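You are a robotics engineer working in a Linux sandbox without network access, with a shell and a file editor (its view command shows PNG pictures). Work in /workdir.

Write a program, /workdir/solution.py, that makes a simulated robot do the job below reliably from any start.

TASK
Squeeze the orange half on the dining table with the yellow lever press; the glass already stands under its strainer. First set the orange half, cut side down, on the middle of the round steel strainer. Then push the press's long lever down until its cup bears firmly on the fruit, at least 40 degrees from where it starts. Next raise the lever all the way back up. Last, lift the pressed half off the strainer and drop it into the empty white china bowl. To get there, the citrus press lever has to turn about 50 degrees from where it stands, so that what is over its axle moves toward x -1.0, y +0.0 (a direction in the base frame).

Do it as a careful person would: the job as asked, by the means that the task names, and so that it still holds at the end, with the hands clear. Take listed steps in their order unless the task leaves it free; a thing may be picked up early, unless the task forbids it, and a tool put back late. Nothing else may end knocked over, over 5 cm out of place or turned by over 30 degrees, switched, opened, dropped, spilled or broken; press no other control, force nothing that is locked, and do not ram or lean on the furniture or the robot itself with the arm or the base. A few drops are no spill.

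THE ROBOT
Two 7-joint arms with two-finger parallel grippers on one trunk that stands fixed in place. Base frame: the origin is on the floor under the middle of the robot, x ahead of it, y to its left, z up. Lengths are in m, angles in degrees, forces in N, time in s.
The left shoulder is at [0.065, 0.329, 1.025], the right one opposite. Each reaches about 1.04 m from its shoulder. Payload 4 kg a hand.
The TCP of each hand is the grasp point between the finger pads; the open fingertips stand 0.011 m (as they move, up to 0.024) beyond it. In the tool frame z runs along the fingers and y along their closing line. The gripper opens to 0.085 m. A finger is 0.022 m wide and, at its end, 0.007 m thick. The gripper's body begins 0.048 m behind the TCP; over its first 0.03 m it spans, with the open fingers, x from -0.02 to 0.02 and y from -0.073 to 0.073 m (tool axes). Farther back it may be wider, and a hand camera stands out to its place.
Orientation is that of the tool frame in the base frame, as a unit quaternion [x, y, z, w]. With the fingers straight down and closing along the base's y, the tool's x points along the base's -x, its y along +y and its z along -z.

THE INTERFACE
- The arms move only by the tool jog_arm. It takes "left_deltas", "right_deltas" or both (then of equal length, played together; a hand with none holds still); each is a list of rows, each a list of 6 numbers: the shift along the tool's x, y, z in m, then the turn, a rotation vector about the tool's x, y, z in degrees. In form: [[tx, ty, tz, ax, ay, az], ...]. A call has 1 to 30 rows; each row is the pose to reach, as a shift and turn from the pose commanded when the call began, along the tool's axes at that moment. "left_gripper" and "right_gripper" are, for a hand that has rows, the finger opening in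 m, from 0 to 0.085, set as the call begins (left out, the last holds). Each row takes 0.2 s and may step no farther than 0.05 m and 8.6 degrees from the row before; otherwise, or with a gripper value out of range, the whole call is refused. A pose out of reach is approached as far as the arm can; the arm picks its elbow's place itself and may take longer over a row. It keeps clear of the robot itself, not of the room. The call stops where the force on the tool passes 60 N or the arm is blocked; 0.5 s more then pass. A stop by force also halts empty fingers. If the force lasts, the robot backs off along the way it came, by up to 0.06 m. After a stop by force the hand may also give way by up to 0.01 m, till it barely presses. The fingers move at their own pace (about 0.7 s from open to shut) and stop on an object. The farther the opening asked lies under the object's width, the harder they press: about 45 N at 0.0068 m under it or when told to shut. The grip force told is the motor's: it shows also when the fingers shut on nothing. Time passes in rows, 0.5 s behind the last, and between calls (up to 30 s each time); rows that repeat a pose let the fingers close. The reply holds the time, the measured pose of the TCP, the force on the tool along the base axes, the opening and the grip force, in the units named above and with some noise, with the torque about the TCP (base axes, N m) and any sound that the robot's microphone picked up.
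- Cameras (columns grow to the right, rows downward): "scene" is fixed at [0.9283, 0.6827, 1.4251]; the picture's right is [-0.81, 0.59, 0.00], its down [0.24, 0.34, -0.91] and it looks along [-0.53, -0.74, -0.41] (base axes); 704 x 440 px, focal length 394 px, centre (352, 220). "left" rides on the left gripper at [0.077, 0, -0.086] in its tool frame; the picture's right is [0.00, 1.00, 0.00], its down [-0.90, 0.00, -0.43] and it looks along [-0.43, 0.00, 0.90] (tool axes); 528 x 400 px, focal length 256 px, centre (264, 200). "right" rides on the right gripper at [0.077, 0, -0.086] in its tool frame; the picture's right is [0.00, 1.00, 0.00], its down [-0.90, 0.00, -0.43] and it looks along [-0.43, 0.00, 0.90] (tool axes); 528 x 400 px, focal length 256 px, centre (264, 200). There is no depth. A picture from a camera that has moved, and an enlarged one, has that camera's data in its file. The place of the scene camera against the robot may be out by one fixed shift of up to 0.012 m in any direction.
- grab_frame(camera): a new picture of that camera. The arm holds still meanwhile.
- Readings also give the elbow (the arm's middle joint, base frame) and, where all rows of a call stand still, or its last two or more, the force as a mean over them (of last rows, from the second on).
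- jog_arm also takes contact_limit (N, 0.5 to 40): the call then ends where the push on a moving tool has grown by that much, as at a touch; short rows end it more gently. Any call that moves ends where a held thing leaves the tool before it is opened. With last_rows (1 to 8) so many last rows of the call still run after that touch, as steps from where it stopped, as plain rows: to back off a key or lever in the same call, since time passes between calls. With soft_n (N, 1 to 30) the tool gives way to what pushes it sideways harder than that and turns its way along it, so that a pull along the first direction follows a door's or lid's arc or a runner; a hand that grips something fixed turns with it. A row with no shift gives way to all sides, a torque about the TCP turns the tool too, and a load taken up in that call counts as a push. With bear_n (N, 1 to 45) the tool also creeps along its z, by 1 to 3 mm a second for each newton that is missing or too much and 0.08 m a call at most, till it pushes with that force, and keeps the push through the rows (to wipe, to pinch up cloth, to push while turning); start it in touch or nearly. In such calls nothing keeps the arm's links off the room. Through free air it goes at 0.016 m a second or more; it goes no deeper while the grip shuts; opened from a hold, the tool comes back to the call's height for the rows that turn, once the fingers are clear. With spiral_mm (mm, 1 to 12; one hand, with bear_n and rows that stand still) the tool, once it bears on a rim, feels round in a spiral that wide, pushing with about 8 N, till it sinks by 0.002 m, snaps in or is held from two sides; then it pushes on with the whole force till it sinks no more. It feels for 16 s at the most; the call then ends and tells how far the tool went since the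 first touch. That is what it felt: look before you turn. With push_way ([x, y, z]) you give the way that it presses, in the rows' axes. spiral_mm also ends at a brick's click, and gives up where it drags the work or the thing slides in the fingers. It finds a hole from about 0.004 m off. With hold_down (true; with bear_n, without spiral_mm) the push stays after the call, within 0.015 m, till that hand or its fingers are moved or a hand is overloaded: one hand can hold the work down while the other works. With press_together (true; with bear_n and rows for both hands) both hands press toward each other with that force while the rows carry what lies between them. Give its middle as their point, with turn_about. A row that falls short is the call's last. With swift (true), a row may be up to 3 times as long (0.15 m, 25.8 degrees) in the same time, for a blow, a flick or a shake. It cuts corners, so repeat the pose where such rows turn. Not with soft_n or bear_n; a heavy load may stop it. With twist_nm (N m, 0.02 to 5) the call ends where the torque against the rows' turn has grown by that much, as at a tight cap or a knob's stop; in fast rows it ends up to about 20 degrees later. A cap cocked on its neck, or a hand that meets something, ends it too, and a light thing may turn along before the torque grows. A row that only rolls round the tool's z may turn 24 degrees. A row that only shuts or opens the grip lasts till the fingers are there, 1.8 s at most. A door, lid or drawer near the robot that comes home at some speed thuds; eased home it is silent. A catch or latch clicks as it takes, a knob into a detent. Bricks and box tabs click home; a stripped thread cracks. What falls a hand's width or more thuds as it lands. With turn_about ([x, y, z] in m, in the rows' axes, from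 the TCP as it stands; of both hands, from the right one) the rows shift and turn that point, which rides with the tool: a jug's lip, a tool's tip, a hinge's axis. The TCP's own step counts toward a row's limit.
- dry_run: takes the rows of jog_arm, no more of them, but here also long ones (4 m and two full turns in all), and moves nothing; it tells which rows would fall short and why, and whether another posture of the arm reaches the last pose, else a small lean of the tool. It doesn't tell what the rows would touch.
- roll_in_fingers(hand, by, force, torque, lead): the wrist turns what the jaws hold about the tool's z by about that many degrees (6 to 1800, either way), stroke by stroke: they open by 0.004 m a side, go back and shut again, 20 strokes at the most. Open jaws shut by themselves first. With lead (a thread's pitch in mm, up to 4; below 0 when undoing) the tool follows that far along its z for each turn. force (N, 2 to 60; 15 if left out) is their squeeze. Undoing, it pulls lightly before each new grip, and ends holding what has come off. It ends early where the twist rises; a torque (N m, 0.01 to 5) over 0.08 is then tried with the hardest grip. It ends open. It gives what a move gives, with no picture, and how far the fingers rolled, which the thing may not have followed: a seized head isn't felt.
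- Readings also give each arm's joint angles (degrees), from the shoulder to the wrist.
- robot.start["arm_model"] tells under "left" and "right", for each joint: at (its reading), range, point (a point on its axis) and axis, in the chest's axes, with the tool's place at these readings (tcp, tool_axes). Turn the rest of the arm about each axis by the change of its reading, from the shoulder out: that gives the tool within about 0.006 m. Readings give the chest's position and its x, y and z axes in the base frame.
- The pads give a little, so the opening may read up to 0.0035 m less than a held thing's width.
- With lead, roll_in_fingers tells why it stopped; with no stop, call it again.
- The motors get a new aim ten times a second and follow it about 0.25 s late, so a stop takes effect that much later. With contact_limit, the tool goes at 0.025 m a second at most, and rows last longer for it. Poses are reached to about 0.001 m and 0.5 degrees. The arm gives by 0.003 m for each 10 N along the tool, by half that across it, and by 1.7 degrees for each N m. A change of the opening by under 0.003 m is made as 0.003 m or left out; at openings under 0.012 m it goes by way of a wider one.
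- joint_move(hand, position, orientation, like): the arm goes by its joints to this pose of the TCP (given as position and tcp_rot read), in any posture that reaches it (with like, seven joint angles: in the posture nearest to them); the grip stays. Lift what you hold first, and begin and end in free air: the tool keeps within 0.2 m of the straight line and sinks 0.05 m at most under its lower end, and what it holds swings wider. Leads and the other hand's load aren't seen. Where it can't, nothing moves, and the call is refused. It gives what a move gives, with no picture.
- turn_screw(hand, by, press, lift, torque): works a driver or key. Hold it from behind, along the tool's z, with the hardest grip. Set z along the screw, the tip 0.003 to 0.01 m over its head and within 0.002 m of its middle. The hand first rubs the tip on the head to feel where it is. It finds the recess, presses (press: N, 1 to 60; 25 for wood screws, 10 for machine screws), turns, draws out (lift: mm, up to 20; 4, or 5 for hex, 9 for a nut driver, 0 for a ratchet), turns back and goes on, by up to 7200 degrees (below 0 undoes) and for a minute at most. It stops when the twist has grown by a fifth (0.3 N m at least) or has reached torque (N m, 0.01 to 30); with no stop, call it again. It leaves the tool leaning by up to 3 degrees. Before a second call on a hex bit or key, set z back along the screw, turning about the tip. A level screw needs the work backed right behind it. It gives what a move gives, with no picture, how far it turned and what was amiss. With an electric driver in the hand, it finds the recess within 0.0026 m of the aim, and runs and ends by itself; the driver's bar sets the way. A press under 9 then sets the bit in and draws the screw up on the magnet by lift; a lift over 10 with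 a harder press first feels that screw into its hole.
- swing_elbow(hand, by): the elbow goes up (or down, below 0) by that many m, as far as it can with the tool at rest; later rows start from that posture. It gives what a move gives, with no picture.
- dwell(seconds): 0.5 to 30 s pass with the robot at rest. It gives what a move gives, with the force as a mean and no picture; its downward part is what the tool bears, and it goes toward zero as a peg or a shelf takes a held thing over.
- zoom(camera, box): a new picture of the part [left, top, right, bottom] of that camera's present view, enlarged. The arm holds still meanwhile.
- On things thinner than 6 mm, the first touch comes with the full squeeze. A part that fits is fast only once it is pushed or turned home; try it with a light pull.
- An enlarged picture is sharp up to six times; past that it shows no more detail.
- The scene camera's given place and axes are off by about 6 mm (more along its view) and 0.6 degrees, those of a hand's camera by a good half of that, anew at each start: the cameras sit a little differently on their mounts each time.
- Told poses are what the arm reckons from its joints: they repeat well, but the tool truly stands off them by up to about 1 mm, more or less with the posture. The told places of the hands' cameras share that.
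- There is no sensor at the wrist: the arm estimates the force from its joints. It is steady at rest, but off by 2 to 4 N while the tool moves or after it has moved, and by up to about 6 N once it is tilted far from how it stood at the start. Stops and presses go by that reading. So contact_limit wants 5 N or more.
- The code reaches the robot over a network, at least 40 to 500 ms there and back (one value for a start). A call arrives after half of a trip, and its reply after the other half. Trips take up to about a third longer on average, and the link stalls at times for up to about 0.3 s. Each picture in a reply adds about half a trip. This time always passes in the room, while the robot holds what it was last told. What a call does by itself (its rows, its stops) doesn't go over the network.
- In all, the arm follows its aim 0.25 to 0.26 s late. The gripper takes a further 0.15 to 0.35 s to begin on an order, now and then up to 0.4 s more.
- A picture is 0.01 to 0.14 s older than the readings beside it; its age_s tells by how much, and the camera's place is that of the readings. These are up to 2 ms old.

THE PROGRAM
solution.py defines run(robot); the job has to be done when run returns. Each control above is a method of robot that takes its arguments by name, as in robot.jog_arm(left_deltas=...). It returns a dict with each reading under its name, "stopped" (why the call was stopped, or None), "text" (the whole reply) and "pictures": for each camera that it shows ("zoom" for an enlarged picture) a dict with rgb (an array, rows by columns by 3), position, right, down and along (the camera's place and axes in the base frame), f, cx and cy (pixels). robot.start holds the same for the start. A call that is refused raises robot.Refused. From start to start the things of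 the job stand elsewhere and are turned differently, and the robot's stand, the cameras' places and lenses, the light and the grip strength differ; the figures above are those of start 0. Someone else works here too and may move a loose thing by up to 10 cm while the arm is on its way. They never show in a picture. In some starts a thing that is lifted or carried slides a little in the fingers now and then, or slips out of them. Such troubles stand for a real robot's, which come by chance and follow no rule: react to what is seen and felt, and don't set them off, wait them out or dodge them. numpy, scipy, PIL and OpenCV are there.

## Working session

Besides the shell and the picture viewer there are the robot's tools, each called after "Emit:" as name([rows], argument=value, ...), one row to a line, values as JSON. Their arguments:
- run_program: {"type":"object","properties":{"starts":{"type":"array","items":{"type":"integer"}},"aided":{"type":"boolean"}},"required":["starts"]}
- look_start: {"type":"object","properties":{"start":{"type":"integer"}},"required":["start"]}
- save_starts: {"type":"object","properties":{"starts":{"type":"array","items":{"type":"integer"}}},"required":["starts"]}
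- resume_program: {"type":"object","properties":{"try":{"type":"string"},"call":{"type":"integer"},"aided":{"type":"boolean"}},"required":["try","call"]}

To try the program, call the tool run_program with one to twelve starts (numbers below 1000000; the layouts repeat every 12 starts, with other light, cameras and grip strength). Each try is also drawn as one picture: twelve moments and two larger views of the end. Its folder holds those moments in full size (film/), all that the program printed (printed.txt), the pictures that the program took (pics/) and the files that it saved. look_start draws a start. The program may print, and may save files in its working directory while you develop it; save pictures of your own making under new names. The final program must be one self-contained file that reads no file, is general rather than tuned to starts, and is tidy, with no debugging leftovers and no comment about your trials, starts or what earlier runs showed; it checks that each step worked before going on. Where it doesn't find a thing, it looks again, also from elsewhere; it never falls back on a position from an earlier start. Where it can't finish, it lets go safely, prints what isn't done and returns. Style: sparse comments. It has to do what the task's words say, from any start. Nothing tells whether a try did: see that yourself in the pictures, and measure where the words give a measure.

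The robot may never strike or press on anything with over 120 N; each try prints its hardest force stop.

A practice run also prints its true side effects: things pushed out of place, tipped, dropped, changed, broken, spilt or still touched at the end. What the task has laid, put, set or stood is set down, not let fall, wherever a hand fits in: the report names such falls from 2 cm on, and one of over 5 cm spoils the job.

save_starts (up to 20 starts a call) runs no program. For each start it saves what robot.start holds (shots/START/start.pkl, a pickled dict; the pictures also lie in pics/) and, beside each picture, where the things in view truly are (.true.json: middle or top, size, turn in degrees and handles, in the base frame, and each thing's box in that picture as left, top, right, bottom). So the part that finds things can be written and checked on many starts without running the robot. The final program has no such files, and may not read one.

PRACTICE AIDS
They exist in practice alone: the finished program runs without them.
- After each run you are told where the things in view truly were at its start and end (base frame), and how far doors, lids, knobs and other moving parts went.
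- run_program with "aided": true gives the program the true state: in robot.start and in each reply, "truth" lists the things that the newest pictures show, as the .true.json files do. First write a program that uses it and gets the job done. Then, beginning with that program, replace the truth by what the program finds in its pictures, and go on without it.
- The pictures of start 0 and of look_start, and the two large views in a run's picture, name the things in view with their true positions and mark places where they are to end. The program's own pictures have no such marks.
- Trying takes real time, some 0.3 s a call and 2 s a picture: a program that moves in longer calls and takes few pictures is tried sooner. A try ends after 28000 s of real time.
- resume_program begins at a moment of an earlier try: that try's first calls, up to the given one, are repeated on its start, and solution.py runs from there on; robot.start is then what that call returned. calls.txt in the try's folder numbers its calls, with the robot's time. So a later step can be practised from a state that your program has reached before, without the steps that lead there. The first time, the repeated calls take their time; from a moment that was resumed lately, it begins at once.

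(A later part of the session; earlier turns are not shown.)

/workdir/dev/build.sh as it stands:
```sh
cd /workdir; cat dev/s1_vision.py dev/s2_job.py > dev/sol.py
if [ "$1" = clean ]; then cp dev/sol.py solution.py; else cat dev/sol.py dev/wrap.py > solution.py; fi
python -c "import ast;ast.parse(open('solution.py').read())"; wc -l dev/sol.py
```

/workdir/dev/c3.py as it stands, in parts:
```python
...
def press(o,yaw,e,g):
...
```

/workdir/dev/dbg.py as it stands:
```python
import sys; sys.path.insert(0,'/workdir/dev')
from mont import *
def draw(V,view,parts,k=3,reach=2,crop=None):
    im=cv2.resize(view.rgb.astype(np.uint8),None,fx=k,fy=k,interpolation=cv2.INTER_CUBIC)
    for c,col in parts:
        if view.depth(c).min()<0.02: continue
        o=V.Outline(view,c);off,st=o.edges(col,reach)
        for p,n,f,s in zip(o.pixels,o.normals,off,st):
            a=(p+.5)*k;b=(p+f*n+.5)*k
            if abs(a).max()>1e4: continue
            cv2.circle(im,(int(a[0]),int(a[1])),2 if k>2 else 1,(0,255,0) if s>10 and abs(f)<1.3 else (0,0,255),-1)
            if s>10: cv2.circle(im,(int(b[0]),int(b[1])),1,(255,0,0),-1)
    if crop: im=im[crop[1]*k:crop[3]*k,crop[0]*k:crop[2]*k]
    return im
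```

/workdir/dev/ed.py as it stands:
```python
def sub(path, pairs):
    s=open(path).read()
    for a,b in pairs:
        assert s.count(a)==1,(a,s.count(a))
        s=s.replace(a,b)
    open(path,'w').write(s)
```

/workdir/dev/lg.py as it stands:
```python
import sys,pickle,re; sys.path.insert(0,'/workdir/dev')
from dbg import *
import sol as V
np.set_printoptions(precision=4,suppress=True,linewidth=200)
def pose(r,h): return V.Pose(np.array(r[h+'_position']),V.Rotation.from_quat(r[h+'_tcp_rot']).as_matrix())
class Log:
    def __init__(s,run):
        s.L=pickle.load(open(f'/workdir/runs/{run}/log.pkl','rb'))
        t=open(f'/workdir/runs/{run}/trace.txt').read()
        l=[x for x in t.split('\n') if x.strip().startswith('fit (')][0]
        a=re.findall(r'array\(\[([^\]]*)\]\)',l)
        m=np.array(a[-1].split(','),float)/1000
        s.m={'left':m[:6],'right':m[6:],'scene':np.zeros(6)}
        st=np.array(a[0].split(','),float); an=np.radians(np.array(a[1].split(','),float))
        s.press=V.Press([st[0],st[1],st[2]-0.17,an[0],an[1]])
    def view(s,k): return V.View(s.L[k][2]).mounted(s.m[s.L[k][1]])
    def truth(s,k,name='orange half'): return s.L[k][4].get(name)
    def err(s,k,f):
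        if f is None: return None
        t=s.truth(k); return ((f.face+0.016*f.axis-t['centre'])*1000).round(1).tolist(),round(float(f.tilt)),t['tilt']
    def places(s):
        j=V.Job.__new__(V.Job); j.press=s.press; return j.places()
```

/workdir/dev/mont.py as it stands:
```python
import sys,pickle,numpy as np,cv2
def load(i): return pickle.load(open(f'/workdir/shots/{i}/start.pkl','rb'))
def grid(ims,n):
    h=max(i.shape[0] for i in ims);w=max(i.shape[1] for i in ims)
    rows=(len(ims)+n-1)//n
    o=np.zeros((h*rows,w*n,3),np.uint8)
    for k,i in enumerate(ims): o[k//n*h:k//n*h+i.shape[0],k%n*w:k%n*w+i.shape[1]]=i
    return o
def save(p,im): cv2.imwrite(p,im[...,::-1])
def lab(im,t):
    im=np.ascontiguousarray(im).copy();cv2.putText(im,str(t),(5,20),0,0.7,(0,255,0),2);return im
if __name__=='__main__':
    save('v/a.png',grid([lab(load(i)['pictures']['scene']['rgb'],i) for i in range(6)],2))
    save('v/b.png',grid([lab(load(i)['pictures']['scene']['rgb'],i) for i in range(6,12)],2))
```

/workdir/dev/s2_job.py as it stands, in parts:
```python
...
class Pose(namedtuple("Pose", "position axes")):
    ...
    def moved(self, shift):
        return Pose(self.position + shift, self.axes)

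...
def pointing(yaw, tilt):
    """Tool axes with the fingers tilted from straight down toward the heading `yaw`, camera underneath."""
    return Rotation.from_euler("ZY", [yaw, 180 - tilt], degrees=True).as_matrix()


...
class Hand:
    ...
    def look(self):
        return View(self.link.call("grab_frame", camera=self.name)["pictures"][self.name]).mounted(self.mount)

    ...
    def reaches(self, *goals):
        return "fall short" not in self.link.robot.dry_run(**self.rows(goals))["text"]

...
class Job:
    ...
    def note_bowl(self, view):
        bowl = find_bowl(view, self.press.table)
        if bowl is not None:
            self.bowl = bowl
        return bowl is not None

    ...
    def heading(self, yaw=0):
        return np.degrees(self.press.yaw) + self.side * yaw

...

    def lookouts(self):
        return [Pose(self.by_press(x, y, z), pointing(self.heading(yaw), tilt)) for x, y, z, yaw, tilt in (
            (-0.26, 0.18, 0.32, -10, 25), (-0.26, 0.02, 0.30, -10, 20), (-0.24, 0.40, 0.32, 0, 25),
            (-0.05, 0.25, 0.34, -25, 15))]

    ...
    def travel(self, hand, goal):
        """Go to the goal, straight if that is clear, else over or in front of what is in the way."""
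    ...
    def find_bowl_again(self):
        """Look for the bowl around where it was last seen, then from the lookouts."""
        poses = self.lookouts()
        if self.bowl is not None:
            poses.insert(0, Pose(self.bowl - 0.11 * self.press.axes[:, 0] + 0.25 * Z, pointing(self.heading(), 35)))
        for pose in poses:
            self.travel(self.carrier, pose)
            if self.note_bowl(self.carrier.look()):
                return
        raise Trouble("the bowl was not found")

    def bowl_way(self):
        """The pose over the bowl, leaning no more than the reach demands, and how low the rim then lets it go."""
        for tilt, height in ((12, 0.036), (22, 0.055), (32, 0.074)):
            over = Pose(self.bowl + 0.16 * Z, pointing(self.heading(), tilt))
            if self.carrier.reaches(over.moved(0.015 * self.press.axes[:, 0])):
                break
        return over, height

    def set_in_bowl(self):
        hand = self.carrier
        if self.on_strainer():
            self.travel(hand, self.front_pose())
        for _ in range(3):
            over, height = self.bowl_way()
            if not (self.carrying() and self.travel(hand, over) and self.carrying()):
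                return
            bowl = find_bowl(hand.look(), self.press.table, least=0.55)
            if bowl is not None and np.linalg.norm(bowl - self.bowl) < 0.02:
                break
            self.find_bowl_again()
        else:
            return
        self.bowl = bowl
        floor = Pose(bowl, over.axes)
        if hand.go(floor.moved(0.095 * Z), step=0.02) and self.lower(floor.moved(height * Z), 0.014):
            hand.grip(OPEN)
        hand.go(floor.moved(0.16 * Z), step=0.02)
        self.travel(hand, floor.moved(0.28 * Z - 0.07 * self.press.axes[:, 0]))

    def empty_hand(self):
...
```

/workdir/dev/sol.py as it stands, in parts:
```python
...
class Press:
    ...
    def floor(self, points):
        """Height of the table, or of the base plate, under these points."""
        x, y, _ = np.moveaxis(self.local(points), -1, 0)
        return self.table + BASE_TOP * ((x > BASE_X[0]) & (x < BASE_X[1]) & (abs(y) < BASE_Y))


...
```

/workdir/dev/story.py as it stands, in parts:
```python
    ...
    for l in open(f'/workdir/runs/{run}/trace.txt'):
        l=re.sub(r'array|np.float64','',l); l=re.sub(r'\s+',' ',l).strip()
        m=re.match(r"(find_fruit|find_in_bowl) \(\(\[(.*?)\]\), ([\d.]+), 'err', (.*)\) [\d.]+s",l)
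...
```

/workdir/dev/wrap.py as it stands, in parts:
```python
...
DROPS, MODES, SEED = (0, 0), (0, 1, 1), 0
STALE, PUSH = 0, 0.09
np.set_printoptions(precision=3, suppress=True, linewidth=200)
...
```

```bash
cd /workdir && python dev/story.py $(ls runs | grep ^030); for r in 8 2 3 11; do echo == $r; sed -n '/PUSHED/,$p' runs/030_start$r/trace.txt | sed 's/array//g; s/np.float64//g; s/  */ /g; s/ q \[[^]]*\]//' | cut -c1-175 | tail -n +9 | grep -vE "pick|pinch"; done; cat dev/sh2.py
```

```text
030_start11: see(0.514 0.097 0.789 t0 e3 t0) pinch#13:32N set_on_strainer#18 see(0.675 -0.168 0.959 t1 e4 t0) steady_press#31 release_press#63 see(0.677 -0.168 0.957 t1 e2 t0) pinch#87:32N short set_in_bowl#100 see(0.785 0.081 0.792 t0 e5 t0)
030_start2: see(0.502 0.113 0.787 t0 e3 t0) pinch#15:22N set_on_strainer#20 see(0.682 -0.071 0.960 t1 e1 t0) steady_press#33 release_press#63 see(0.684 -0.071 0.958 t1 e3 t0) pinch#90:22N LOST#94 thud see(0.588 -0.013 0.808 t1 e1 t0) pinch#107:22N set_in_bowl#113 see(0.770 0.240 0.793 t0 e3 t0)
030_start3: see(0.522 0.286 0.788 t0 e3 t0) short pinch#13:26N set_on_strainer#19 see(0.681 -0.069 0.960 t1 e2 t0) steady_press#32 release_press#63 see(0.682 -0.068 0.961 t2 e2 t0) pinch#86:23N short set_in_bowl#107 LOST#108 set_in_bowl#109 see(0.799 0.170 0.795 t0 e1 t0)
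030_start8: see(0.483 0.124 0.792 t0 e2 t0) pinch#13:27N set_on_strainer#19 see(0.683 -0.120 0.959 t0 e1 t0) steady_press#32 release_press#62 see(0.685 -0.120 0.958 t1 e2 t0) pinch#86:26N set_on_plate#106
== 8
88 173.0 l travel<set_in_bowl 5 [0.5626, -0.1195, 1.0384] F [1.5, -1.6, 0.1] w 0.0615 17.0 
91 179.5 l travel<set_in_bowl 26 [0.7379, 0.0849, 0.9485] F [-0.5, -0.1, -0.3] w 0.0615 16.4 
92 pic 22 left set_in_bowl<wrapped
 find_bowl (None, [0.814, 0.087, 0.829]) 0.08s
93 182.1 l travel<find_bowl_again 7 [0.6278, 0.0851, 1.0391] F [0.4, -0.2, -0.2] w 0.0615 16.8 
94 pic 23 left find_bowl_again<set_in_bowl
 find_bowl (None, [0.814, 0.087, 0.829]) 0.09s
95 185.2 l travel<find_bowl_again 10 [0.4216, 0.0611, 1.1082] F [0.8, 0.5, 0.5] w 0.0615 16.8 
96 pic 24 left find_bowl_again<set_in_bowl
 find_bowl (None, [0.814, 0.087, 0.829]) 0.08s
97 187.9 l travel<find_bowl_again 8 [0.422, -0.1003, 1.09] F [-0.3, -0.7, -0.2] w 0.0615 16.2 
98 pic 25 left find_bowl_again<set_in_bowl
 find_bowl (None, [0.814, 0.087, 0.829]) 0.09s
99 192.5 l travel<find_bowl_again 17 [0.4427, 0.2802, 1.1106] F [0.1, -0.1, -0.2] w 0.0615 16.8 
100 pic 26 left find_bowl_again<set_in_bowl
 find_bowl (None, [0.814, 0.087, 0.829]) 0.08s
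101 195.8 l travel<find_bowl_again 11 [0.6321, 0.1291, 1.1293] F [-0.5, 0.0, -0.4] w 0.0615 16.1 
102 pic 27 left find_bowl_again<set_in_bowl
 find_bowl (None, [0.814, 0.087, 0.829]) 0.08s
104 202.2 l travel<set_on_plate 25 [0.5596, -0.1185, 0.9084] F [1.4, 0.7, -0.4] w 0.0615 16.7 
105 203.3 l travel<set_on_plate 2 [0.561, -0.1205, 0.9092] F [1.4, 1.0, -0.1] w 0.0615 16.9 
106 205.4 l set_on_plate<let_go 7 [0.5891, -0.1204, 0.8438] F [0.9, -1.1, 0.5] w 0.0615 16.5 
107 206.9 l lower<set_on_plate 5 [0.5892, -0.1203, 0.8391] F [0.8, -0.8, 3.2] w 0.06 15.3 stopped in row 4 (left hand): the force on the tool changed by as much as was asked; 
108 208.5 l lower<set_on_plate 4 [0.5897, -0.1202, 0.8407] F [0.2, -0.5, 1.7] w 0.0568 2.7 stopped in row 4 (left hand): the force on the tool changed by as much as was asked;
109 210.4 l set_on_plate<let_go 4 [0.589, -0.121, 0.8398] F [0.8, -0.6, 1.0] w 0.0853 0.0 
110 212.3 l set_on_plate<let_go 6 [0.5595, -0.1199, 0.8791] F [2.3, -0.7, -0.2] w 0.0853 0.0 
111 214.0 l set_on_plate<let_go 5 [0.561, -0.1207, 0.9098] F [0.8, -0.3, -0.7] w 0.0853 0.0 
112 216.6 l travel<set_on_plate 9 [0.4215, -0.1003, 1.0888] F [0.3, 0.5, 1.2] w 0.0853 0.0 
== 2
92 179.1 l travel<set_in_bowl 4 [0.5629, -0.0708, 1.0382] F [-0.1, 0.5, -0.5] w 0.0619 22.4 
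94 180.7 l travel<set_in_bowl 16 [0.5935, -0.0036, 1.0182] F [-1.2, -0.6, 0.3] w 0.0497 0.2 stopped in row 4 (left hand): the held thing left the tool; the commanded pose is n
95 182.8 l empty_hand<unload 4 [0.5936, -0.0035, 1.0183] F [-1.7, -0.8, 0.5] w 0.0853 0.1 
96 pic 22 right search<unload
97 pic 23 left search<unload
 find_bowl (([0.78 , 0.241, 0.789]), [0.779, 0.239, 0.829]) 0.10s
 find_in_bowl None 0.02s
 find_fruit (([ 0.588, -0.013, 0.808]), 1.3, 'err', (([ 0.8, -0.3, -0.8]), 0)) 0.33s
 fit_fruit ((([ 0.587, -0.013, 0.809]), 1.8, 'err', (([ 0.5, -0.3, -0.3]), 0)), ([0.7])) 0.03s
111 207.8 l travel<set_in_bowl 26 [0.7808, 0.2403, 0.9502] F [-1.0, -0.2, -0.7] w 0.0611 22.0 
112 pic 25 left set_in_bowl<wrapped
 find_bowl (([0.78 , 0.238, 0.789]), [0.779, 0.239, 0.829]) 0.09s
113 210.1 l set_in_bowl<wrapped 5 [0.7797, 0.2373, 0.8844] F [0.9, 0.5, 0.1] w 0.0611 21.3 
114 214.3 l lower<set_in_bowl 19 [0.7803, 0.2386, 0.8274] F [0.2, -0.9, 1.8] w 0.0608 20.9 stopped in row 17 (left hand): the force on the tool changed by as much as was asked
115 216.3 l set_in_bowl<wrapped 4 [0.7798, 0.2379, 0.8275] F [0.4, -0.6, 1.1] w 0.0848 0.1 
116 218.6 l set_in_bowl<wrapped 8 [0.7794, 0.2366, 0.9496] F [0.5, -0.5, -0.2] w 0.0848 0.2 
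117 220.7 l travel<set_in_bowl 6 [0.71, 0.2383, 1.0698] F [-1.5, -1.0, 0.5] w 0.0848 0.1 
118 pic 26 right search<unload
119 pic 27 left search<unload
 find_bowl (([0.777, 0.238, 0.789]), [0.779, 0.239, 0.829]) 0.10s
 find_in_bowl (([0.77 , 0.24 , 0.793]), 0.0, 'err', (([-2.8, -0.6, 0.4]), 0)) 0.01s
== 3
88 157.7 l travel<set_in_bowl 5 [0.5605, -0.0695, 1.0397] F [0.8, -2.1, -1.6] w 0.0635 23.1 
91 162.1 l travel<set_in_bowl 18 [0.7322, 0.1751, 0.951] F [-0.8, -0.5, -2.2] w 0.0619 12.1 
92 pic 22 left set_in_bowl<wrapped
 find_bowl (None, [0.808, 0.173, 0.829]) 0.08s
93 164.2 l travel<find_bowl_again 7 [0.6223, 0.1749, 1.0409] F [0.6, -1.7, -2.7] w 0.0619 12.9 
94 pic 23 left find_bowl_again<set_in_bowl
 find_bowl (None, [0.808, 0.173, 0.829]) 0.08s
95 166.9 l travel<find_bowl_again 10 [0.4184, 0.1093, 1.1103] F [0.7, -0.2, -1.5] w 0.0619 12.2 
96 pic 24 left find_bowl_again<set_in_bowl
 find_bowl (None, [0.808, 0.173, 0.829]) 0.08s
97 169.3 l travel<find_bowl_again 8 [0.4212, -0.0504, 1.0912] F [-0.6, 0.7, -2.4] w 0.0619 12.3 
98 pic 25 left find_bowl_again<set_in_bowl
 find_bowl (None, [0.808, 0.173, 0.829]) 0.07s
99 173.5 l travel<find_bowl_again 17 [0.4391, 0.3295, 1.1118] F [-0.3, -1.0, -1.3] w 0.0619 11.9 
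100 pic 26 left find_bowl_again<set_in_bowl
 find_bowl (None, [0.808, 0.173, 0.829]) 0.08s
101 176.4 l travel<find_bowl_again 11 [0.6302, 0.1803, 1.1301] F [-0.7, 1.0, -2.3] w 0.0619 12.0 
102 pic 27 left find_bowl_again<set_in_bowl
 find_bowl (([0.807, 0.175, 0.791]), [0.808, 0.173, 0.829]) 0.08s
103 dry left hand would fall short: row 1 (row 1: joint 4 at its end (1 is at the shoulder); short by 0.023 m and 2.0 
105 179.7 l travel<set_in_bowl 12 [0.8061, 0.1764, 0.9511] F [-0.5, 0.6, -1.6] w 0.0619 12.1 
106 pic 28 left set_in_bowl<wrapped
 find_bowl (([0.819, 0.172, 0.791]), [0.808, 0.173, 0.829]) 0.08s
107 181.4 l set_in_bowl<wrapped 5 [0.8195, 0.1718, 0.8857] F [-0.4, -0.7, -2.7] w 0.0619 11.9 
108 184.5 l lower<set_in_bowl 14 [0.8187, 0.1715, 0.8339] F [0.5, -1.2, -0.3] w 0.0583 0.0 stopped in row 14 (left hand): the held thing left the tool; the commanded pose is n
109 186.3 l set_in_bowl<wrapped 4 [0.8187, 0.1717, 0.8338] F [0.6, -1.2, -0.1] w 0.0851 0.2 
110 188.2 l set_in_bowl<wrapped 7 [0.819, 0.1718, 0.9509] F [1.9, 1.2, -0.4] w 0.0851 0.0 
111 190.0 l travel<set_in_bowl 6 [0.7491, 0.1725, 1.071] F [0.8, -1.2, 0.2] w 0.0851 0.0 
112 pic 29 right search<unload
113 pic 30 left search<unload
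 find_bowl (([0.81 , 0.175, 0.791]), [0.808, 0.173, 0.829]) 0.08s
 find_in_bowl (([0.799, 0.17 , 0.795]), 0.0, 'err', (([-0.8, 0.7, 0.7]), 0)) 0.01s
== 11
89 177.8 l travel<set_in_bowl 4 [0.5608, -0.1696, 1.0385] F [1.3, 0.3, -1.2] w 0.0651 31.6 
92 183.2 l travel<set_in_bowl 18 [0.7139, 0.0799, 0.9484] F [2.0, -0.5, -2.0] w 0.0651 31.5 
93 pic 22 left set_in_bowl<wrapped
 find_bowl (None, [0.791, 0.08, 0.829]) 0.09s
94 186.2 l travel<find_bowl_again 7 [0.6041, 0.0782, 1.0385] F [2.1, 0.1, -0.8] w 0.0644 29.4 
95 pic 23 left find_bowl_again<set_in_bowl
 find_bowl (([0.786, 0.082, 0.788]), [0.791, 0.08, 0.829]) 0.10s
96 dry left hand would fall short: row 1 (row 1: joint 4 at its end (1 is at the shoulder); short by 0.015 m and 2.0 
98 190.6 l travel<set_in_bowl 10 [0.7865, 0.0813, 0.9494] F [1.8, -1.1, -1.3] w 0.0644 28.9 
99 pic 24 left set_in_bowl<wrapped
 find_bowl (([0.795, 0.079, 0.788]), [0.791, 0.08, 0.829]) 0.08s
100 193.1 l set_in_bowl<wrapped 5 [0.7947, 0.0799, 0.8836] F [1.6, -0.5, -1.1] w 0.0644 28.8 
101 196.9 l lower<set_in_bowl 14 [0.795, 0.0787, 0.8307] F [0.4, -0.5, 1.5] w 0.0644 29.0 
102 199.0 l set_in_bowl<wrapped 4 [0.7947, 0.0787, 0.8296] F [1.3, -0.3, 0.2] w 0.0851 0.0 
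103 201.3 l set_in_bowl<wrapped 7 [0.7951, 0.0794, 0.9467] F [0.8, -0.6, -0.7] w 0.0851 0.0 
104 203.5 l travel<set_in_bowl 6 [0.7258, 0.0792, 1.0684] F [1.4, -1.1, 0.2] w 0.0851 0.1 
105 pic 25 right search<unload
106 pic 26 left search<unload
 find_bowl (([0.789, 0.082, 0.788]), [0.791, 0.08, 0.829]) 0.08s
 find_in_bowl (([0.785, 0.081, 0.792]), 0.0, 'err', (([-5.2, -0.2, -0.6]), 0)) 0.02s
import sys,pickle
from mont import *
ims=[]
for a in sys.argv[2:]:
    r,k=a.split(':'); L=pickle.load(open(f'/workdir/runs/{r}/log.pkl','rb')); ims.append(lab(L[int(k)][2]['rgb'],a))
save('/workdir/v/a.png',grid(ims,int(sys.argv[1])))
```

```bash
cd /workdir/dev && python sh2.py 3 030_start8:22 030_start8:23 030_start8:24 030_start8:26 030_start8:27 030_start3:28; cat t6.py | head -30; ls ../runs | wc -l; ls ../runs/*/log.pkl | wc -l
```

```text
from lg import *
items=[('014_start13',28),('012_start13',42),('009_start1',13),('009_start1',14),('009_start2',21),('009_start2',22)]
ims=[];hs=[]
for r,k in items:
    L=pickle.load(open(f'/workdir/runs/{r}/log.pkl','rb')); e=L[k]; t=e[4]['orange half']
    v=V.View(e[2]); x,y=v.project(np.array(t['centre'])).astype(int)
    x0,y0=np.clip(x-55,0,v.size[0]-110),np.clip(y-55,0,v.size[1]-110)
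    c=v.rgb[y0:y0+110,x0:x0+110]
    R,G,B=np.moveaxis(cv2.blur(c,(2,2)),-1,0); h=(G-B)/np.maximum(R-B,1)
    hm=cv2.applyColorMap(np.clip((h-0.35)/0.5*255,0,255).astype(np.uint8),cv2.COLORMAP_JET)[...,::-1]*((R-B>0.55*R)[...,None])
    ims.append(cv2.resize(c.astype(np.uint8),(240,240),interpolation=cv2.INTER_CUBIC)); hs.append(cv2.resize(hm.astype(np.uint8),(240,240),interpolation=0))
    print(r,k,e[1],t['tilt'])
save('/workdir/v/a.png',grid(ims+hs,6))
93
70
```

View /workdir/v/a.png

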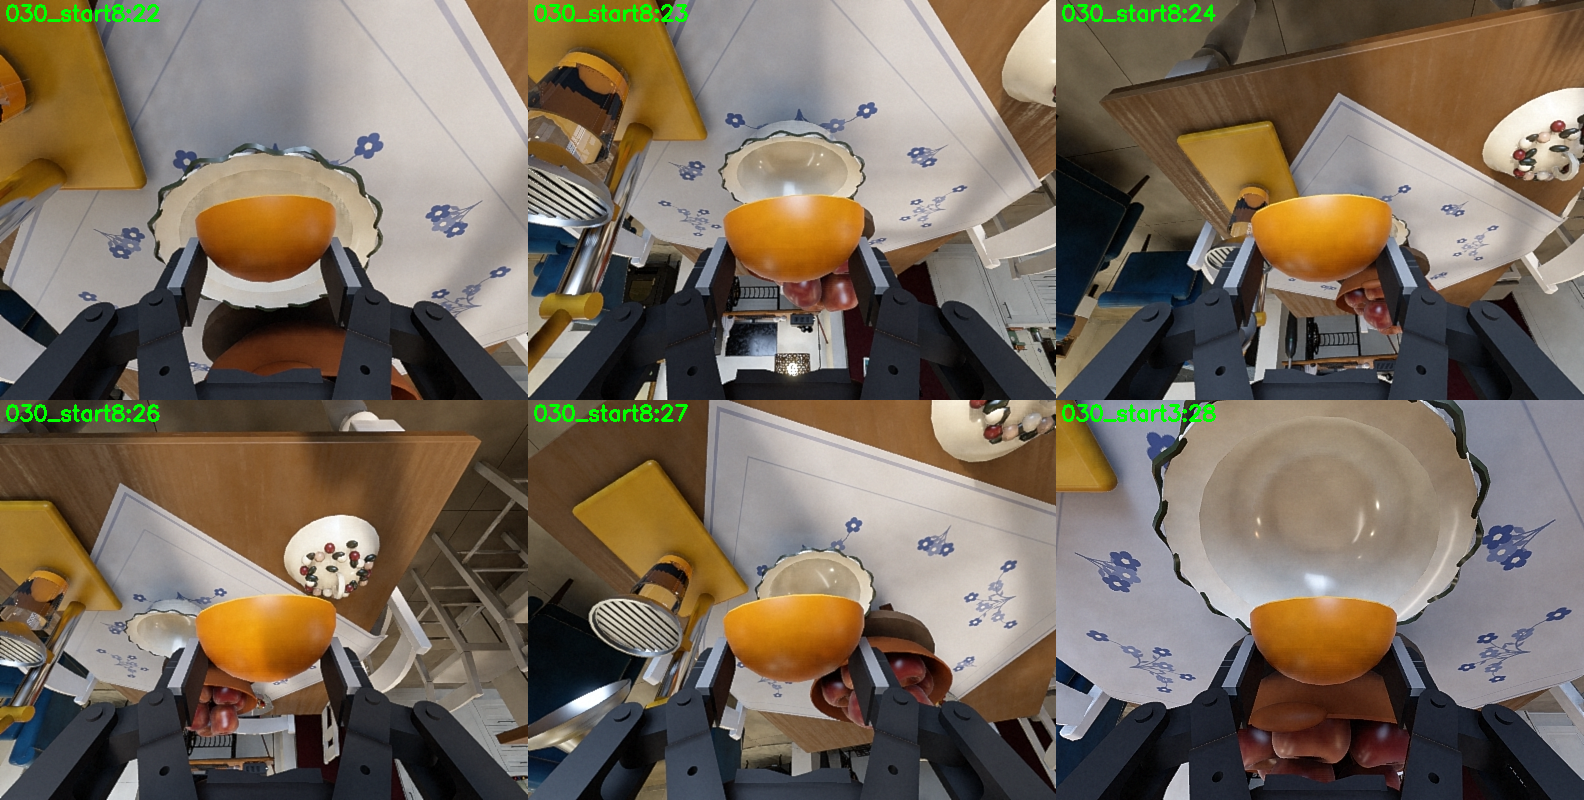

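```bash
cd /workdir/dev && python - <<'E'
from ed import sub
sub('s2_job.py',[
("""        \"\"\"Look for the bowl around where it was last seen, then from the lookouts.\"\"\"
        poses = self.lookouts()
        if self.bowl is not None:
            poses.insert(0, Pose(self.bowl - 0.11 * self.press.axes[:, 0] + 0.25 * Z, pointing(self.heading(), 35)))
        for pose in poses:
            self.travel(self.carrier, pose)
            if self.note_bowl(self.carrier.look()):
                return
""","""        \"\"\"Look around where the bowl last stood, then from the lookouts; at two tilts, as held fruit can hide it.\"\"\"
        positions = [pose.position for pose in self.lookouts()]
        if self.bowl is not None:
            positions.insert(0, self.by_bowl(-0.16, 0.28))
        for position, tilt in product(positions, (42, 28)):
            self.travel(self.carrier, Pose(position, pointing(self.heading(), tilt)))
            if self.note_bowl(self.carrier.look()):
                return
"""),
("""    def lookouts(self):
""","""    def by_bowl(self, x, z):
        return self.bowl + self.press.axes @ [x, 0, z]

    def lookouts(self):
"""),
("""        for tilt, height in ((12, 0.036), (22, 0.055), (32, 0.074)):
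            over = Pose(self.bowl + 0.16 * Z, pointing(self.heading(), tilt))
            if self.carrier.reaches(over.moved(0.015 * self.press.axes[:, 0])):
                break
        return over, height
""","""        for tilt, x, height in ((12, 0, 0.036), (22, -0.025, 0.055), (32, -0.05, 0.074)):
            axes = pointing(self.heading(), tilt)
            if self.carrier.reaches(Pose(self.by_bowl(0.015, 0.16), axes)):
                break
        return Pose(self.by_bowl(x, 0.16), axes), height
"""),
("""        self.travel(hand, floor.moved(0.28 * Z - 0.07 * self.press.axes[:, 0]))
""","""        self.travel(hand, Pose(self.by_bowl(-0.07, 0.28), over.axes))
"""),
])
sub('wrap.py',[("STALE, PUSH = 0, 0.09","STALE, PUSH = 0, 0.11")])
E
cd .. && sh dev/build.sh && awk 'length>120{print FILENAME": "FNR}' dev/sol.py
```

```text
1115 dev/sol.py
```

Emit:
run_program(starts=[8,0,3], aided=true)

```text
start 8: the program ran to its end; ended at 203 s after 108 calls; force stops 0; side effects: tureen was pushed out of place; picture: runs/031_start8/film.png
truly, at the start (base frame, m): orange half middle [0.485, 0.126, 0.806], turned -92.0 degrees; citrus press strainer top [0.68, -0.12, 0.96], turned -90.0 degrees; citrus press lever middle [0.691, -0.12, 1.131], turned to 0.5 degrees (shut 0.0, open 60.0); china bowl middle [0.741, 0.086, 0.829], turned 90.0 degrees; china lid middle [0.65, 0.41, 0.84], turned -180.0 degrees
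truly, at the end (base frame, m): orange half middle [0.828, 0.088, 0.81], turned -110.0 degrees; citrus press strainer top [0.68, -0.12, 0.96], turned -90.0 degrees; citrus press lever middle [0.691, -0.12, 1.132], turned to 0.1 degrees (shut 0.0, open 60.0); china bowl middle [0.835, 0.087, 0.83], turned 91.0 degrees; peach middle [0.973, 0.117, 0.918], turned 87.0 degrees; peach middle [1.025, 0.106, 0.968], turned -83.0 degrees; peach middle [0.997, 0.188, 0.917], turned 74.0 degrees; peach middle [1.026, 0.06, 0.915], turned -38.0 degrees; peach middle [1.047, 0.181, 0.976], turned 64.0 degrees; juice glass middle [0.68, -0.12, 0.858], turned -180.0 degrees; citrus press middle [0.66, -0.12, 0.908], turned -90.0 degrees; peach middle [1.047, 0.129, 0.901], turned -47.0 degrees; terracotta bowl middle [1.046, 0.131, 0.902], turned -166.0 degrees; peach middle [1.098, 0.136, 0.97], turned -174.0 degrees; peach middle [1.067, 0.2, 0.91], turned -154.0 degrees; wooden riser middle [1.046, 0.131, 0.824], turned -178.0 degrees
truly, parts that move: citrus press lever turns from 0 (shut) to 60 (open) degrees: 0.5 at the start, -0 to 60 on the way, 0.1 at the end

start 0: the program ran to its end; ended at 188 s after 104 calls; force stops 0; side effects: tureen was pushed out of place; picture: runs/031_start0/film.png
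truly, at the start (base frame, m): orange half middle [0.49, 0.046, 0.806], turned -8.0 degrees; citrus press strainer top [0.68, -0.17, 0.96], turned -90.0 degrees; citrus press lever middle [0.691, -0.17, 1.131], turned to 0.5 degrees (shut 0.0, open 60.0); china bowl middle [0.711, 0.047, 0.829], turned -169.0 degrees; china lid middle [0.65, 0.36, 0.84], turned -180.0 degrees; juice glass middle [0.68, -0.17, 0.858], turned 180.0 degrees
truly, at the end (base frame, m): orange half middle [0.806, 0.049, 0.809], turned -9.0 degrees; citrus press strainer top [0.68, -0.17, 0.96], turned -90.0 degrees; citrus press lever middle [0.691, -0.17, 1.132], turned to 0.1 degrees (shut 0.0, open 60.0); china bowl middle [0.809, 0.05, 0.829], turned -169.0 degrees; peach middle [0.962, 0.068, 0.918], turned 85.0 degrees; peach middle [1.013, 0.055, 0.968], turned -85.0 degrees; peach middle [0.987, 0.138, 0.917], turned 72.0 degrees; peach middle [1.013, 0.009, 0.915], turned -40.0 degrees; juice glass middle [0.68, -0.17, 0.858], turned -180.0 degrees; peach middle [1.038, 0.13, 0.976], turned 62.0 degrees; citrus press middle [0.66, -0.17, 0.908], turned -90.0 degrees; peach middle [1.036, 0.078, 0.901], turned -49.0 degrees; terracotta bowl middle [1.035, 0.08, 0.902], turned -168.0 degrees; peach middle [1.087, 0.083, 0.97], turned -176.0 degrees; peach middle [1.058, 0.148, 0.91], turned -156.0 degrees; wooden riser middle [1.035, 0.08, 0.824], turned -180.0 degrees
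truly, parts that move: citrus press lever turns from 0 (shut) to 60 (open) degrees: 0.5 at the start, -0 to 60 on the way, 0.1 at the end

start 3: the program ran to its end; ended at 232 s after 139 calls; force stops 0; side effects: orange half on the floor; tureen was pushed out of place; picture: runs/031_start3/film.png
truly, at the start (base frame, m): orange half middle [0.522, 0.283, 0.806], turned -56.0 degrees; citrus press strainer top [0.68, -0.07, 0.96], turned -90.0 degrees; citrus press lever middle [0.691, -0.07, 1.131], turned to 0.5 degrees (shut 0.0, open 60.0); china bowl middle [0.725, 0.169, 0.829], turned -87.0 degrees; china lid middle [0.65, 0.46, 0.84], turned -180.0 degrees
truly, at the end (base frame, m): citrus press strainer top [0.68, -0.07, 0.96], turned -90.0 degrees; citrus press lever middle [0.691, -0.071, 1.132], turned to 0.1 degrees (shut 0.0, open 60.0); china bowl middle [0.828, 0.172, 0.83], turned -86.0 degrees; juice glass middle [0.68, -0.07, 0.858], turned -180.0 degrees; citrus press middle [0.66, -0.07, 0.908], turned -90.0 degrees; peach middle [0.973, 0.167, 0.918], turned 85.0 degrees; china lid middle [0.65, 0.46, 0.84], turned -180.0 degrees; peach middle [1.024, 0.155, 0.968], turned -85.0 degrees; peach middle [0.998, 0.238, 0.917], turned 72.0 degrees; peach middle [1.048, 0.23, 0.976], turned 62.0 degrees
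truly, parts that move: citrus press lever turns from 0 (shut) to 60 (open) degrees: 0.5 at the start, -0 to 60 on the way, 0.1 at the end
Stopped: the orange half was not found. Not done: put the pressed half into the bowl.
```

```bash
cd /workdir && python dev/story.py $(ls runs | grep ^031); for r in 3; do echo == $r; sed -n '/PUSHED/,$p' runs/031_start$r/trace.txt | sed 's/array//g; s/np.float64//g; s/  */ /g; s/ q \[[^]]*\]//' | cut -c1-185 | grep -vE " pic |find_bowl|find_in_bowl None" | head -60; done; grep find_bowl runs/031_start8/trace.txt | tail -4;  grep find_bowl runs/031_start0/trace.txt | tail -4
```

```text
031_start0: see(0.489 0.045 0.788 t0 e2 t0) pinch#14:28N set_on_strainer#19 see(0.681 -0.170 0.960 t0 e0 t0) steady_press#32 release_press#62 see(0.681 -0.170 0.959 t1 e0 t0) pinch#85:29N short set_in_bowl#98 see(0.803 0.049 0.794 t0 e3 t0)
031_start3: see(0.522 0.286 0.788 t0 e3 t0) short pinch#13:26N set_on_strainer#18 see(0.683 -0.069 0.962 t1 e2 t0) steady_press#31 release_press#60 see(0.681 -0.069 0.961 t1 e2 t0) pinch#85:22N LOST#99 set_on_plate#102 see(0.584 -0.071 0.810 t1 e1 t0) pinch#117:24N LOST#123 thud none none none none none
031_start8: see(0.483 0.124 0.791 t1 e2 t0) pinch#13:27N set_on_strainer#18 see(0.683 -0.119 0.959 t0 e1 t0) steady_press#31 release_press#61 see(0.684 -0.119 0.958 t1 e2 t0) pinch#87:27N short set_in_bowl#102 see(0.822 0.087 0.793 t0 e6 t1)
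== 3
PUSHED
80 149.1 l travel<pick 4 [0.6367, -0.0694, 1.0261] F [0.4, -1.6, -0.8] w 0.0851 0.2 
 fit_fruit ((([ 0.686, -0.069, 0.96 ]), 0.3, 'err', (([4.7, 1.8, 0.1]), 0)), ([0.71, 0.45])) 0.04s
83 150.8 l pick<wrapped 2 [0.6576, -0.0689, 1.0087] F [0.2, -1.5, -1.5] w 0.0812 0.0 
84 153.4 l pick<wrapped 10 [0.6826, -0.0696, 0.9823] F [0.6, 0.1, 0.6] w 0.0812 0.0 
85 155.3 l pinch<pick 4 [0.6829, -0.0692, 0.984] F [2.1, 0.1, 3.2] w 0.0632 22.5 
86 157.3 l pick<wrapped 7 [0.6416, -0.0693, 1.0271] F [-0.4, -0.4, -1.7] w 0.0632 22.3 
87 158.9 l travel<set_in_bowl 5 [0.5609, -0.0698, 1.0392] F [0.6, -0.8, -0.8] w 0.0632 22.9 
90 163.2 l travel<set_in_bowl 18 [0.7325, 0.1753, 0.9517] F [-0.2, -0.2, -1.6] w 0.0632 22.6 
99 172.4 l travel<set_in_bowl 11 [0.5807, 0.1282, 0.9568] F [-1.0, -0.2, -1.0] w 0.0616 7.6 stopped in row 10 (left hand): the held thing left the tool; the commanded pose is now the 
101 176.0 l travel<set_on_plate 15 [0.5593, -0.0696, 0.9106] F [0.5, -0.4, 0.0] w 0.0612 11.7 
102 178.0 l set_on_plate<empty_hand 7 [0.5881, -0.0697, 0.846] F [-0.7, -0.1, 0.3] w 0.0612 12.1 
103 179.5 l lower<set_on_plate 6 [0.5885, -0.0704, 0.8391] F [0.1, -0.2, 1.2] w 0.0612 11.0 stopped in row 5 (left hand): the force on the tool changed by as much as was asked; the c 
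104 180.8 l lower<set_on_plate 4 [0.5883, -0.0701, 0.839] F [1.5, -1.5, 1.4] w 0.0612 11.4 stopped in row 4 (left hand): the force on the tool changed by as much as was asked; the c 
105 182.1 l lower<set_on_plate 4 [0.5881, -0.07, 0.839] F [0.6, -0.8, 0.2] w 0.0612 11.9 stopped in row 4 (left hand): the force on the tool changed by as much as was asked; the c 
106 183.9 l set_on_plate<empty_hand 4 [0.5881, -0.07, 0.839] F [0.4, -0.8, -0.3] w 0.0851 0.0 
107 185.8 l set_on_plate<empty_hand 7 [0.5585, -0.0698, 0.8818] F [1.2, -0.1, -0.8] w 0.0851 0.1 
108 187.2 l set_on_plate<empty_hand 4 [0.5609, -0.0698, 0.9113] F [-0.3, -0.4, -0.6] w 0.0851 0.2 
109 189.6 l travel<set_on_plate 9 [0.4193, -0.0505, 1.0907] F [-1.5, -0.4, -1.3] w 0.0851 0.0 
 find_fruit (([ 0.584, -0.071, 0.81 ]), 0.6, 'err', (([-0.1, 1.3, 0.4]), 0)) 1.84s
113 194.3 l travel<pick 10 [0.5811, -0.0706, 0.8824] F [1.3, -1.7, 0.1] w 0.0851 0.0 
 fit_fruit ((([ 0.589, -0.07 , 0.809]), 0.2, 'err', (([ 5. , 1.9, -0.5]), 0)), ([0.81])) 0.02s
115 195.4 l pick<wrapped 2 [0.5872, -0.0699, 0.864] F [0.8, -0.4, 0.0] w 0.0812 0.2 
116 197.7 l pick<wrapped 8 [0.5858, -0.0704, 0.8339] F [0.8, -0.3, 0.7] w 0.0812 0.0 
117 199.6 l pinch<pick 4 [0.586, -0.0704, 0.8347] F [-0.1, 0.3, 1.1] w 0.0632 23.9 
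118 201.4 l pick<wrapped 6 [0.5867, -0.0697, 0.8837] F [1.2, -0.8, -1.5] w 0.0632 24.0 
121 205.9 l travel<set_in_bowl 16 [0.5889, 0.1294, 0.9507] F [-0.7, -0.4, -2.1] w 0.0616 11.2 
128 212.1 l empty_hand<unload 4 [0.4285, 0.1294, 1.0709] F [-1.1, -1.2, -1.2] w 0.0851 0.0 
 find_fruit None 1.35s
131 214.9 l travel<search 3 [0.4187, 0.1105, 1.1108] F [0.4, 0.2, -0.1] w 0.0851 0.0 
 find_fruit None 2.47s
133 219.6 l travel<search 7 [0.4195, -0.0506, 1.0889] F [-0.3, -0.4, 1.0] w 0.0851 0.0 
134 220.5 l travel<search 2 [0.4199, -0.0495, 1.0918] F [-0.3, -0.1, 0.7] w 0.0851 0.0 
 find_fruit None 2.14s
136 226.2 l travel<search 14 [0.4395, 0.3299, 1.1101] F [0.0, -0.8, -0.9] w 0.0851 0.1 
 find_fruit None 2.29s
138 231.4 l travel<search 10 [0.6293, 0.1799, 1.1301] F [-0.4, 0.3, -1.2] w 0.0851 0.1 
 find_fruit None 2.58s
96    pic 23 left find_bowl_again<set_in_bowl
       find_bowl (array([0.837, 0.088, 0.789]), [0.835, 0.087, 0.83]) 0.09s
       find_bowl (array([0.834, 0.088, 0.789]), [0.835, 0.087, 0.83]) 0.08s
       find_bowl (array([0.837, 0.085, 0.789]), [0.835, 0.087, 0.83]) 0.09s
93    pic 23 left find_bowl_again<set_in_bowl
       find_bowl (array([0.807, 0.049, 0.79 ]), [0.809, 0.05, 0.829]) 0.09s
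       find_bowl (array([0.81 , 0.049, 0.79 ]), [0.809, 0.05, 0.829]) 0.08s
       find_bowl (array([0.81 , 0.052, 0.79 ]), [0.809, 0.05, 0.829]) 0.09s
```

View /workdir/runs/031_start3/film.png

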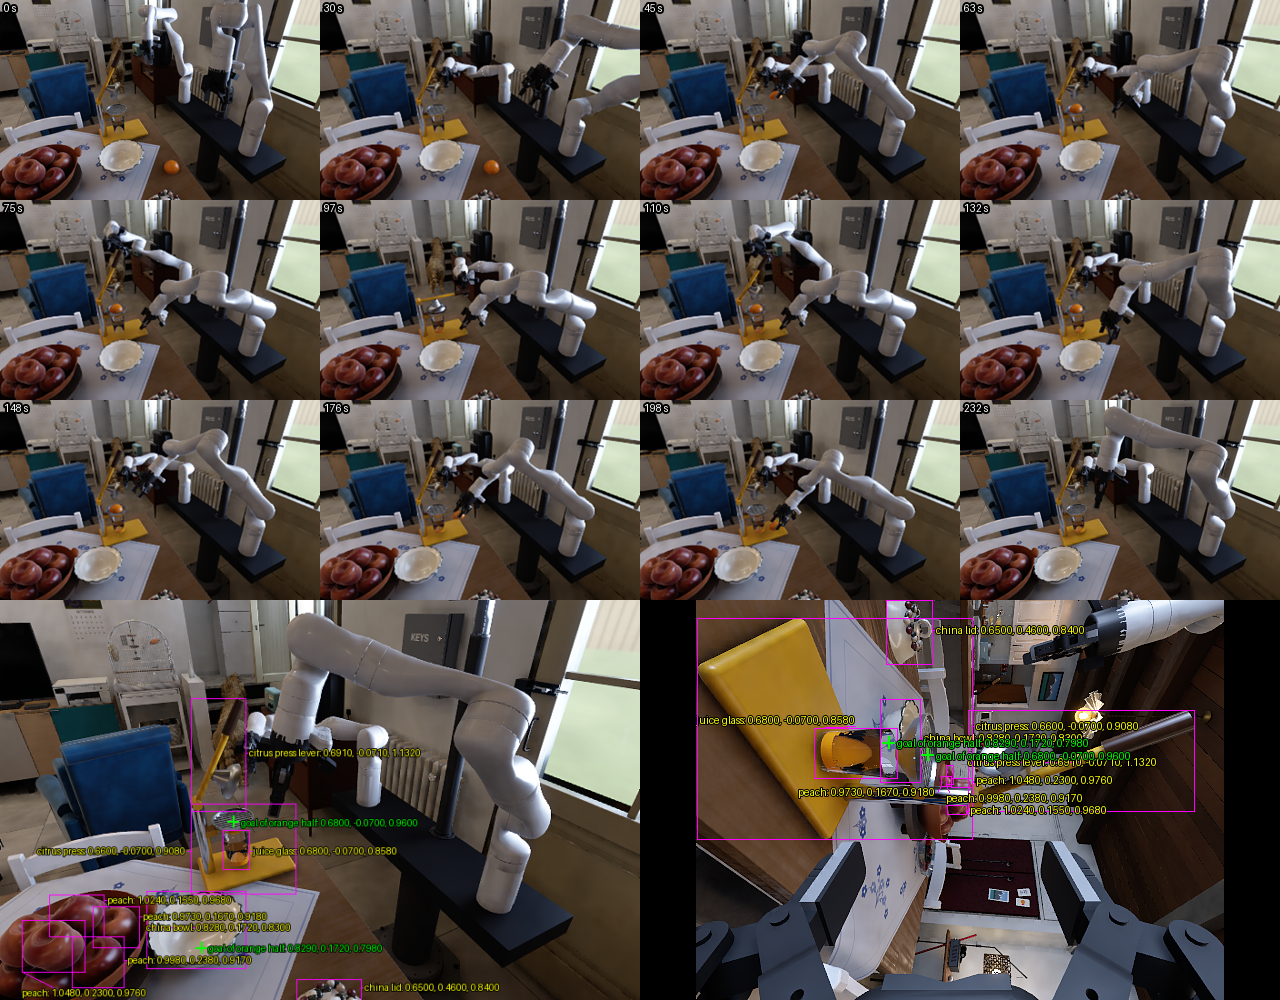

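```bash
cd /workdir && sed -n '/^90 /,/^99 /p;/^121 /,/^128 /p' runs/031_start3/trace.txt | sed 's/array//g; s/np.float64//g; s/  */ /g; s/ q \[[^]]*\]//' | cut -c1-200; cd dev; python sh2.py 3 031_start3:22 031_start3:23 031_start3:24; cat lg.py
```

```text
90 163.2 l travel<set_in_bowl 18 [0.7325, 0.1753, 0.9517] F [-0.2, -0.2, -1.6] w 0.0632 22.6 
91 pic 22 left set_in_bowl<wrapped
 find_bowl (([0.639, 0.154, 0.791]), [0.828, 0.172, 0.83]) 0.09s
92 165.8 l travel<find_bowl_again 9 [0.5723, 0.1742, 1.0706] F [1.1, -0.1, -1.4] w 0.0632 22.6 
93 pic 23 left find_bowl_again<set_in_bowl
 find_bowl (None, [0.828, 0.172, 0.83]) 0.09s
94 167.1 l travel<find_bowl_again 3 [0.5724, 0.1745, 1.0715] F [-0.3, -0.2, -1.8] w 0.0632 22.7 
95 pic 24 left find_bowl_again<set_in_bowl
 find_bowl (None, [0.828, 0.172, 0.83]) 0.09s
96 169.5 l travel<find_bowl_again 8 [0.4188, 0.1101, 1.1104] F [0.2, 0.4, -1.2] w 0.0632 22.2 
97 pic 25 left find_bowl_again<set_in_bowl
 find_bowl (([0.588, 0.13 , 0.791]), [0.828, 0.172, 0.83]) 0.09s
99 172.4 l travel<set_in_bowl 11 [0.5807, 0.1282, 0.9568] F [-1.0, -0.2, -1.0] w 0.0616 7.6 stopped in row 10 (left hand): the held thing left the tool; the commanded pose is now the 
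121 205.9 l travel<set_in_bowl 16 [0.5889, 0.1294, 0.9507] F [-0.7, -0.4, -2.1] w 0.0616 11.2 
122 pic 29 left set_in_bowl<wrapped
 find_bowl (([0.624, 0.139, 0.791]), [0.828, 0.172, 0.83]) 0.07s
123 208.8 l travel<find_bowl_again 10 [0.4277, 0.13, 1.0714] F [0.8, -0.7, -1.1] w 0.0583 0.1 stopped in row 10 (left hand): the held thing left the tool; the commanded pose is now the thud
124 pic 30 left find_bowl_again<set_in_bowl
 find_bowl (None, [0.828, 0.172, 0.83]) 0.09s
125 210.1 l travel<find_bowl_again 3 [0.4285, 0.1292, 1.071] F [-0.9, -1.0, -1.1] w 0.0583 0.0 
126 pic 31 left find_bowl_again<set_in_bowl
 find_bowl (([0.585, 0.139, 0.791]), [0.828, 0.172, 0.83]) 0.08s
128 212.1 l empty_hand<unload 4 [0.4285, 0.1294, 1.0709] F [-1.1, -1.2, -1.2] w 0.0851 0.0 
import sys,pickle,re; sys.path.insert(0,'/workdir/dev')
from dbg import *
import sol as V
np.set_printoptions(precision=4,suppress=True,linewidth=200)
def pose(r,h): return V.Pose(np.array(r[h+'_position']),V.Rotation.from_quat(r[h+'_tcp_rot']).as_matrix())
class Log:
    def __init__(s,run):
        s.L=pickle.load(open(f'/workdir/runs/{run}/log.pkl','rb'))
        t=open(f'/workdir/runs/{run}/trace.txt').read()
        l=[x for x in t.split('\n') if x.strip().startswith('fit (')][0]
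        a=re.findall(r'array\(\[([^\]]*)\]\)',l)
        m=np.array(a[-1].split(','),float)/1000
        s.m={'left':m[:6],'right':m[6:],'scene':np.zeros(6)}
        st=np.array(a[0].split(','),float); an=np.radians(np.array(a[1].split(','),float))
        s.press=V.Press([st[0],st[1],st[2]-0.17,an[0],an[1]])
    def view(s,k): return V.View(s.L[k][2]).mounted(s.m[s.L[k][1]])
    def truth(s,k,name='orange half'): return s.L[k][4].get(name)
    def err(s,k,f):
        if f is None: return None
        t=s.truth(k); return ((f.face+0.016*f.axis-t['centre'])*1000).round(1).tolist(),round(float(f.tilt)),t['tilt']
    def places(s):
        j=V.Job.__new__(V.Job); j.press=s.press; return j.places()
```

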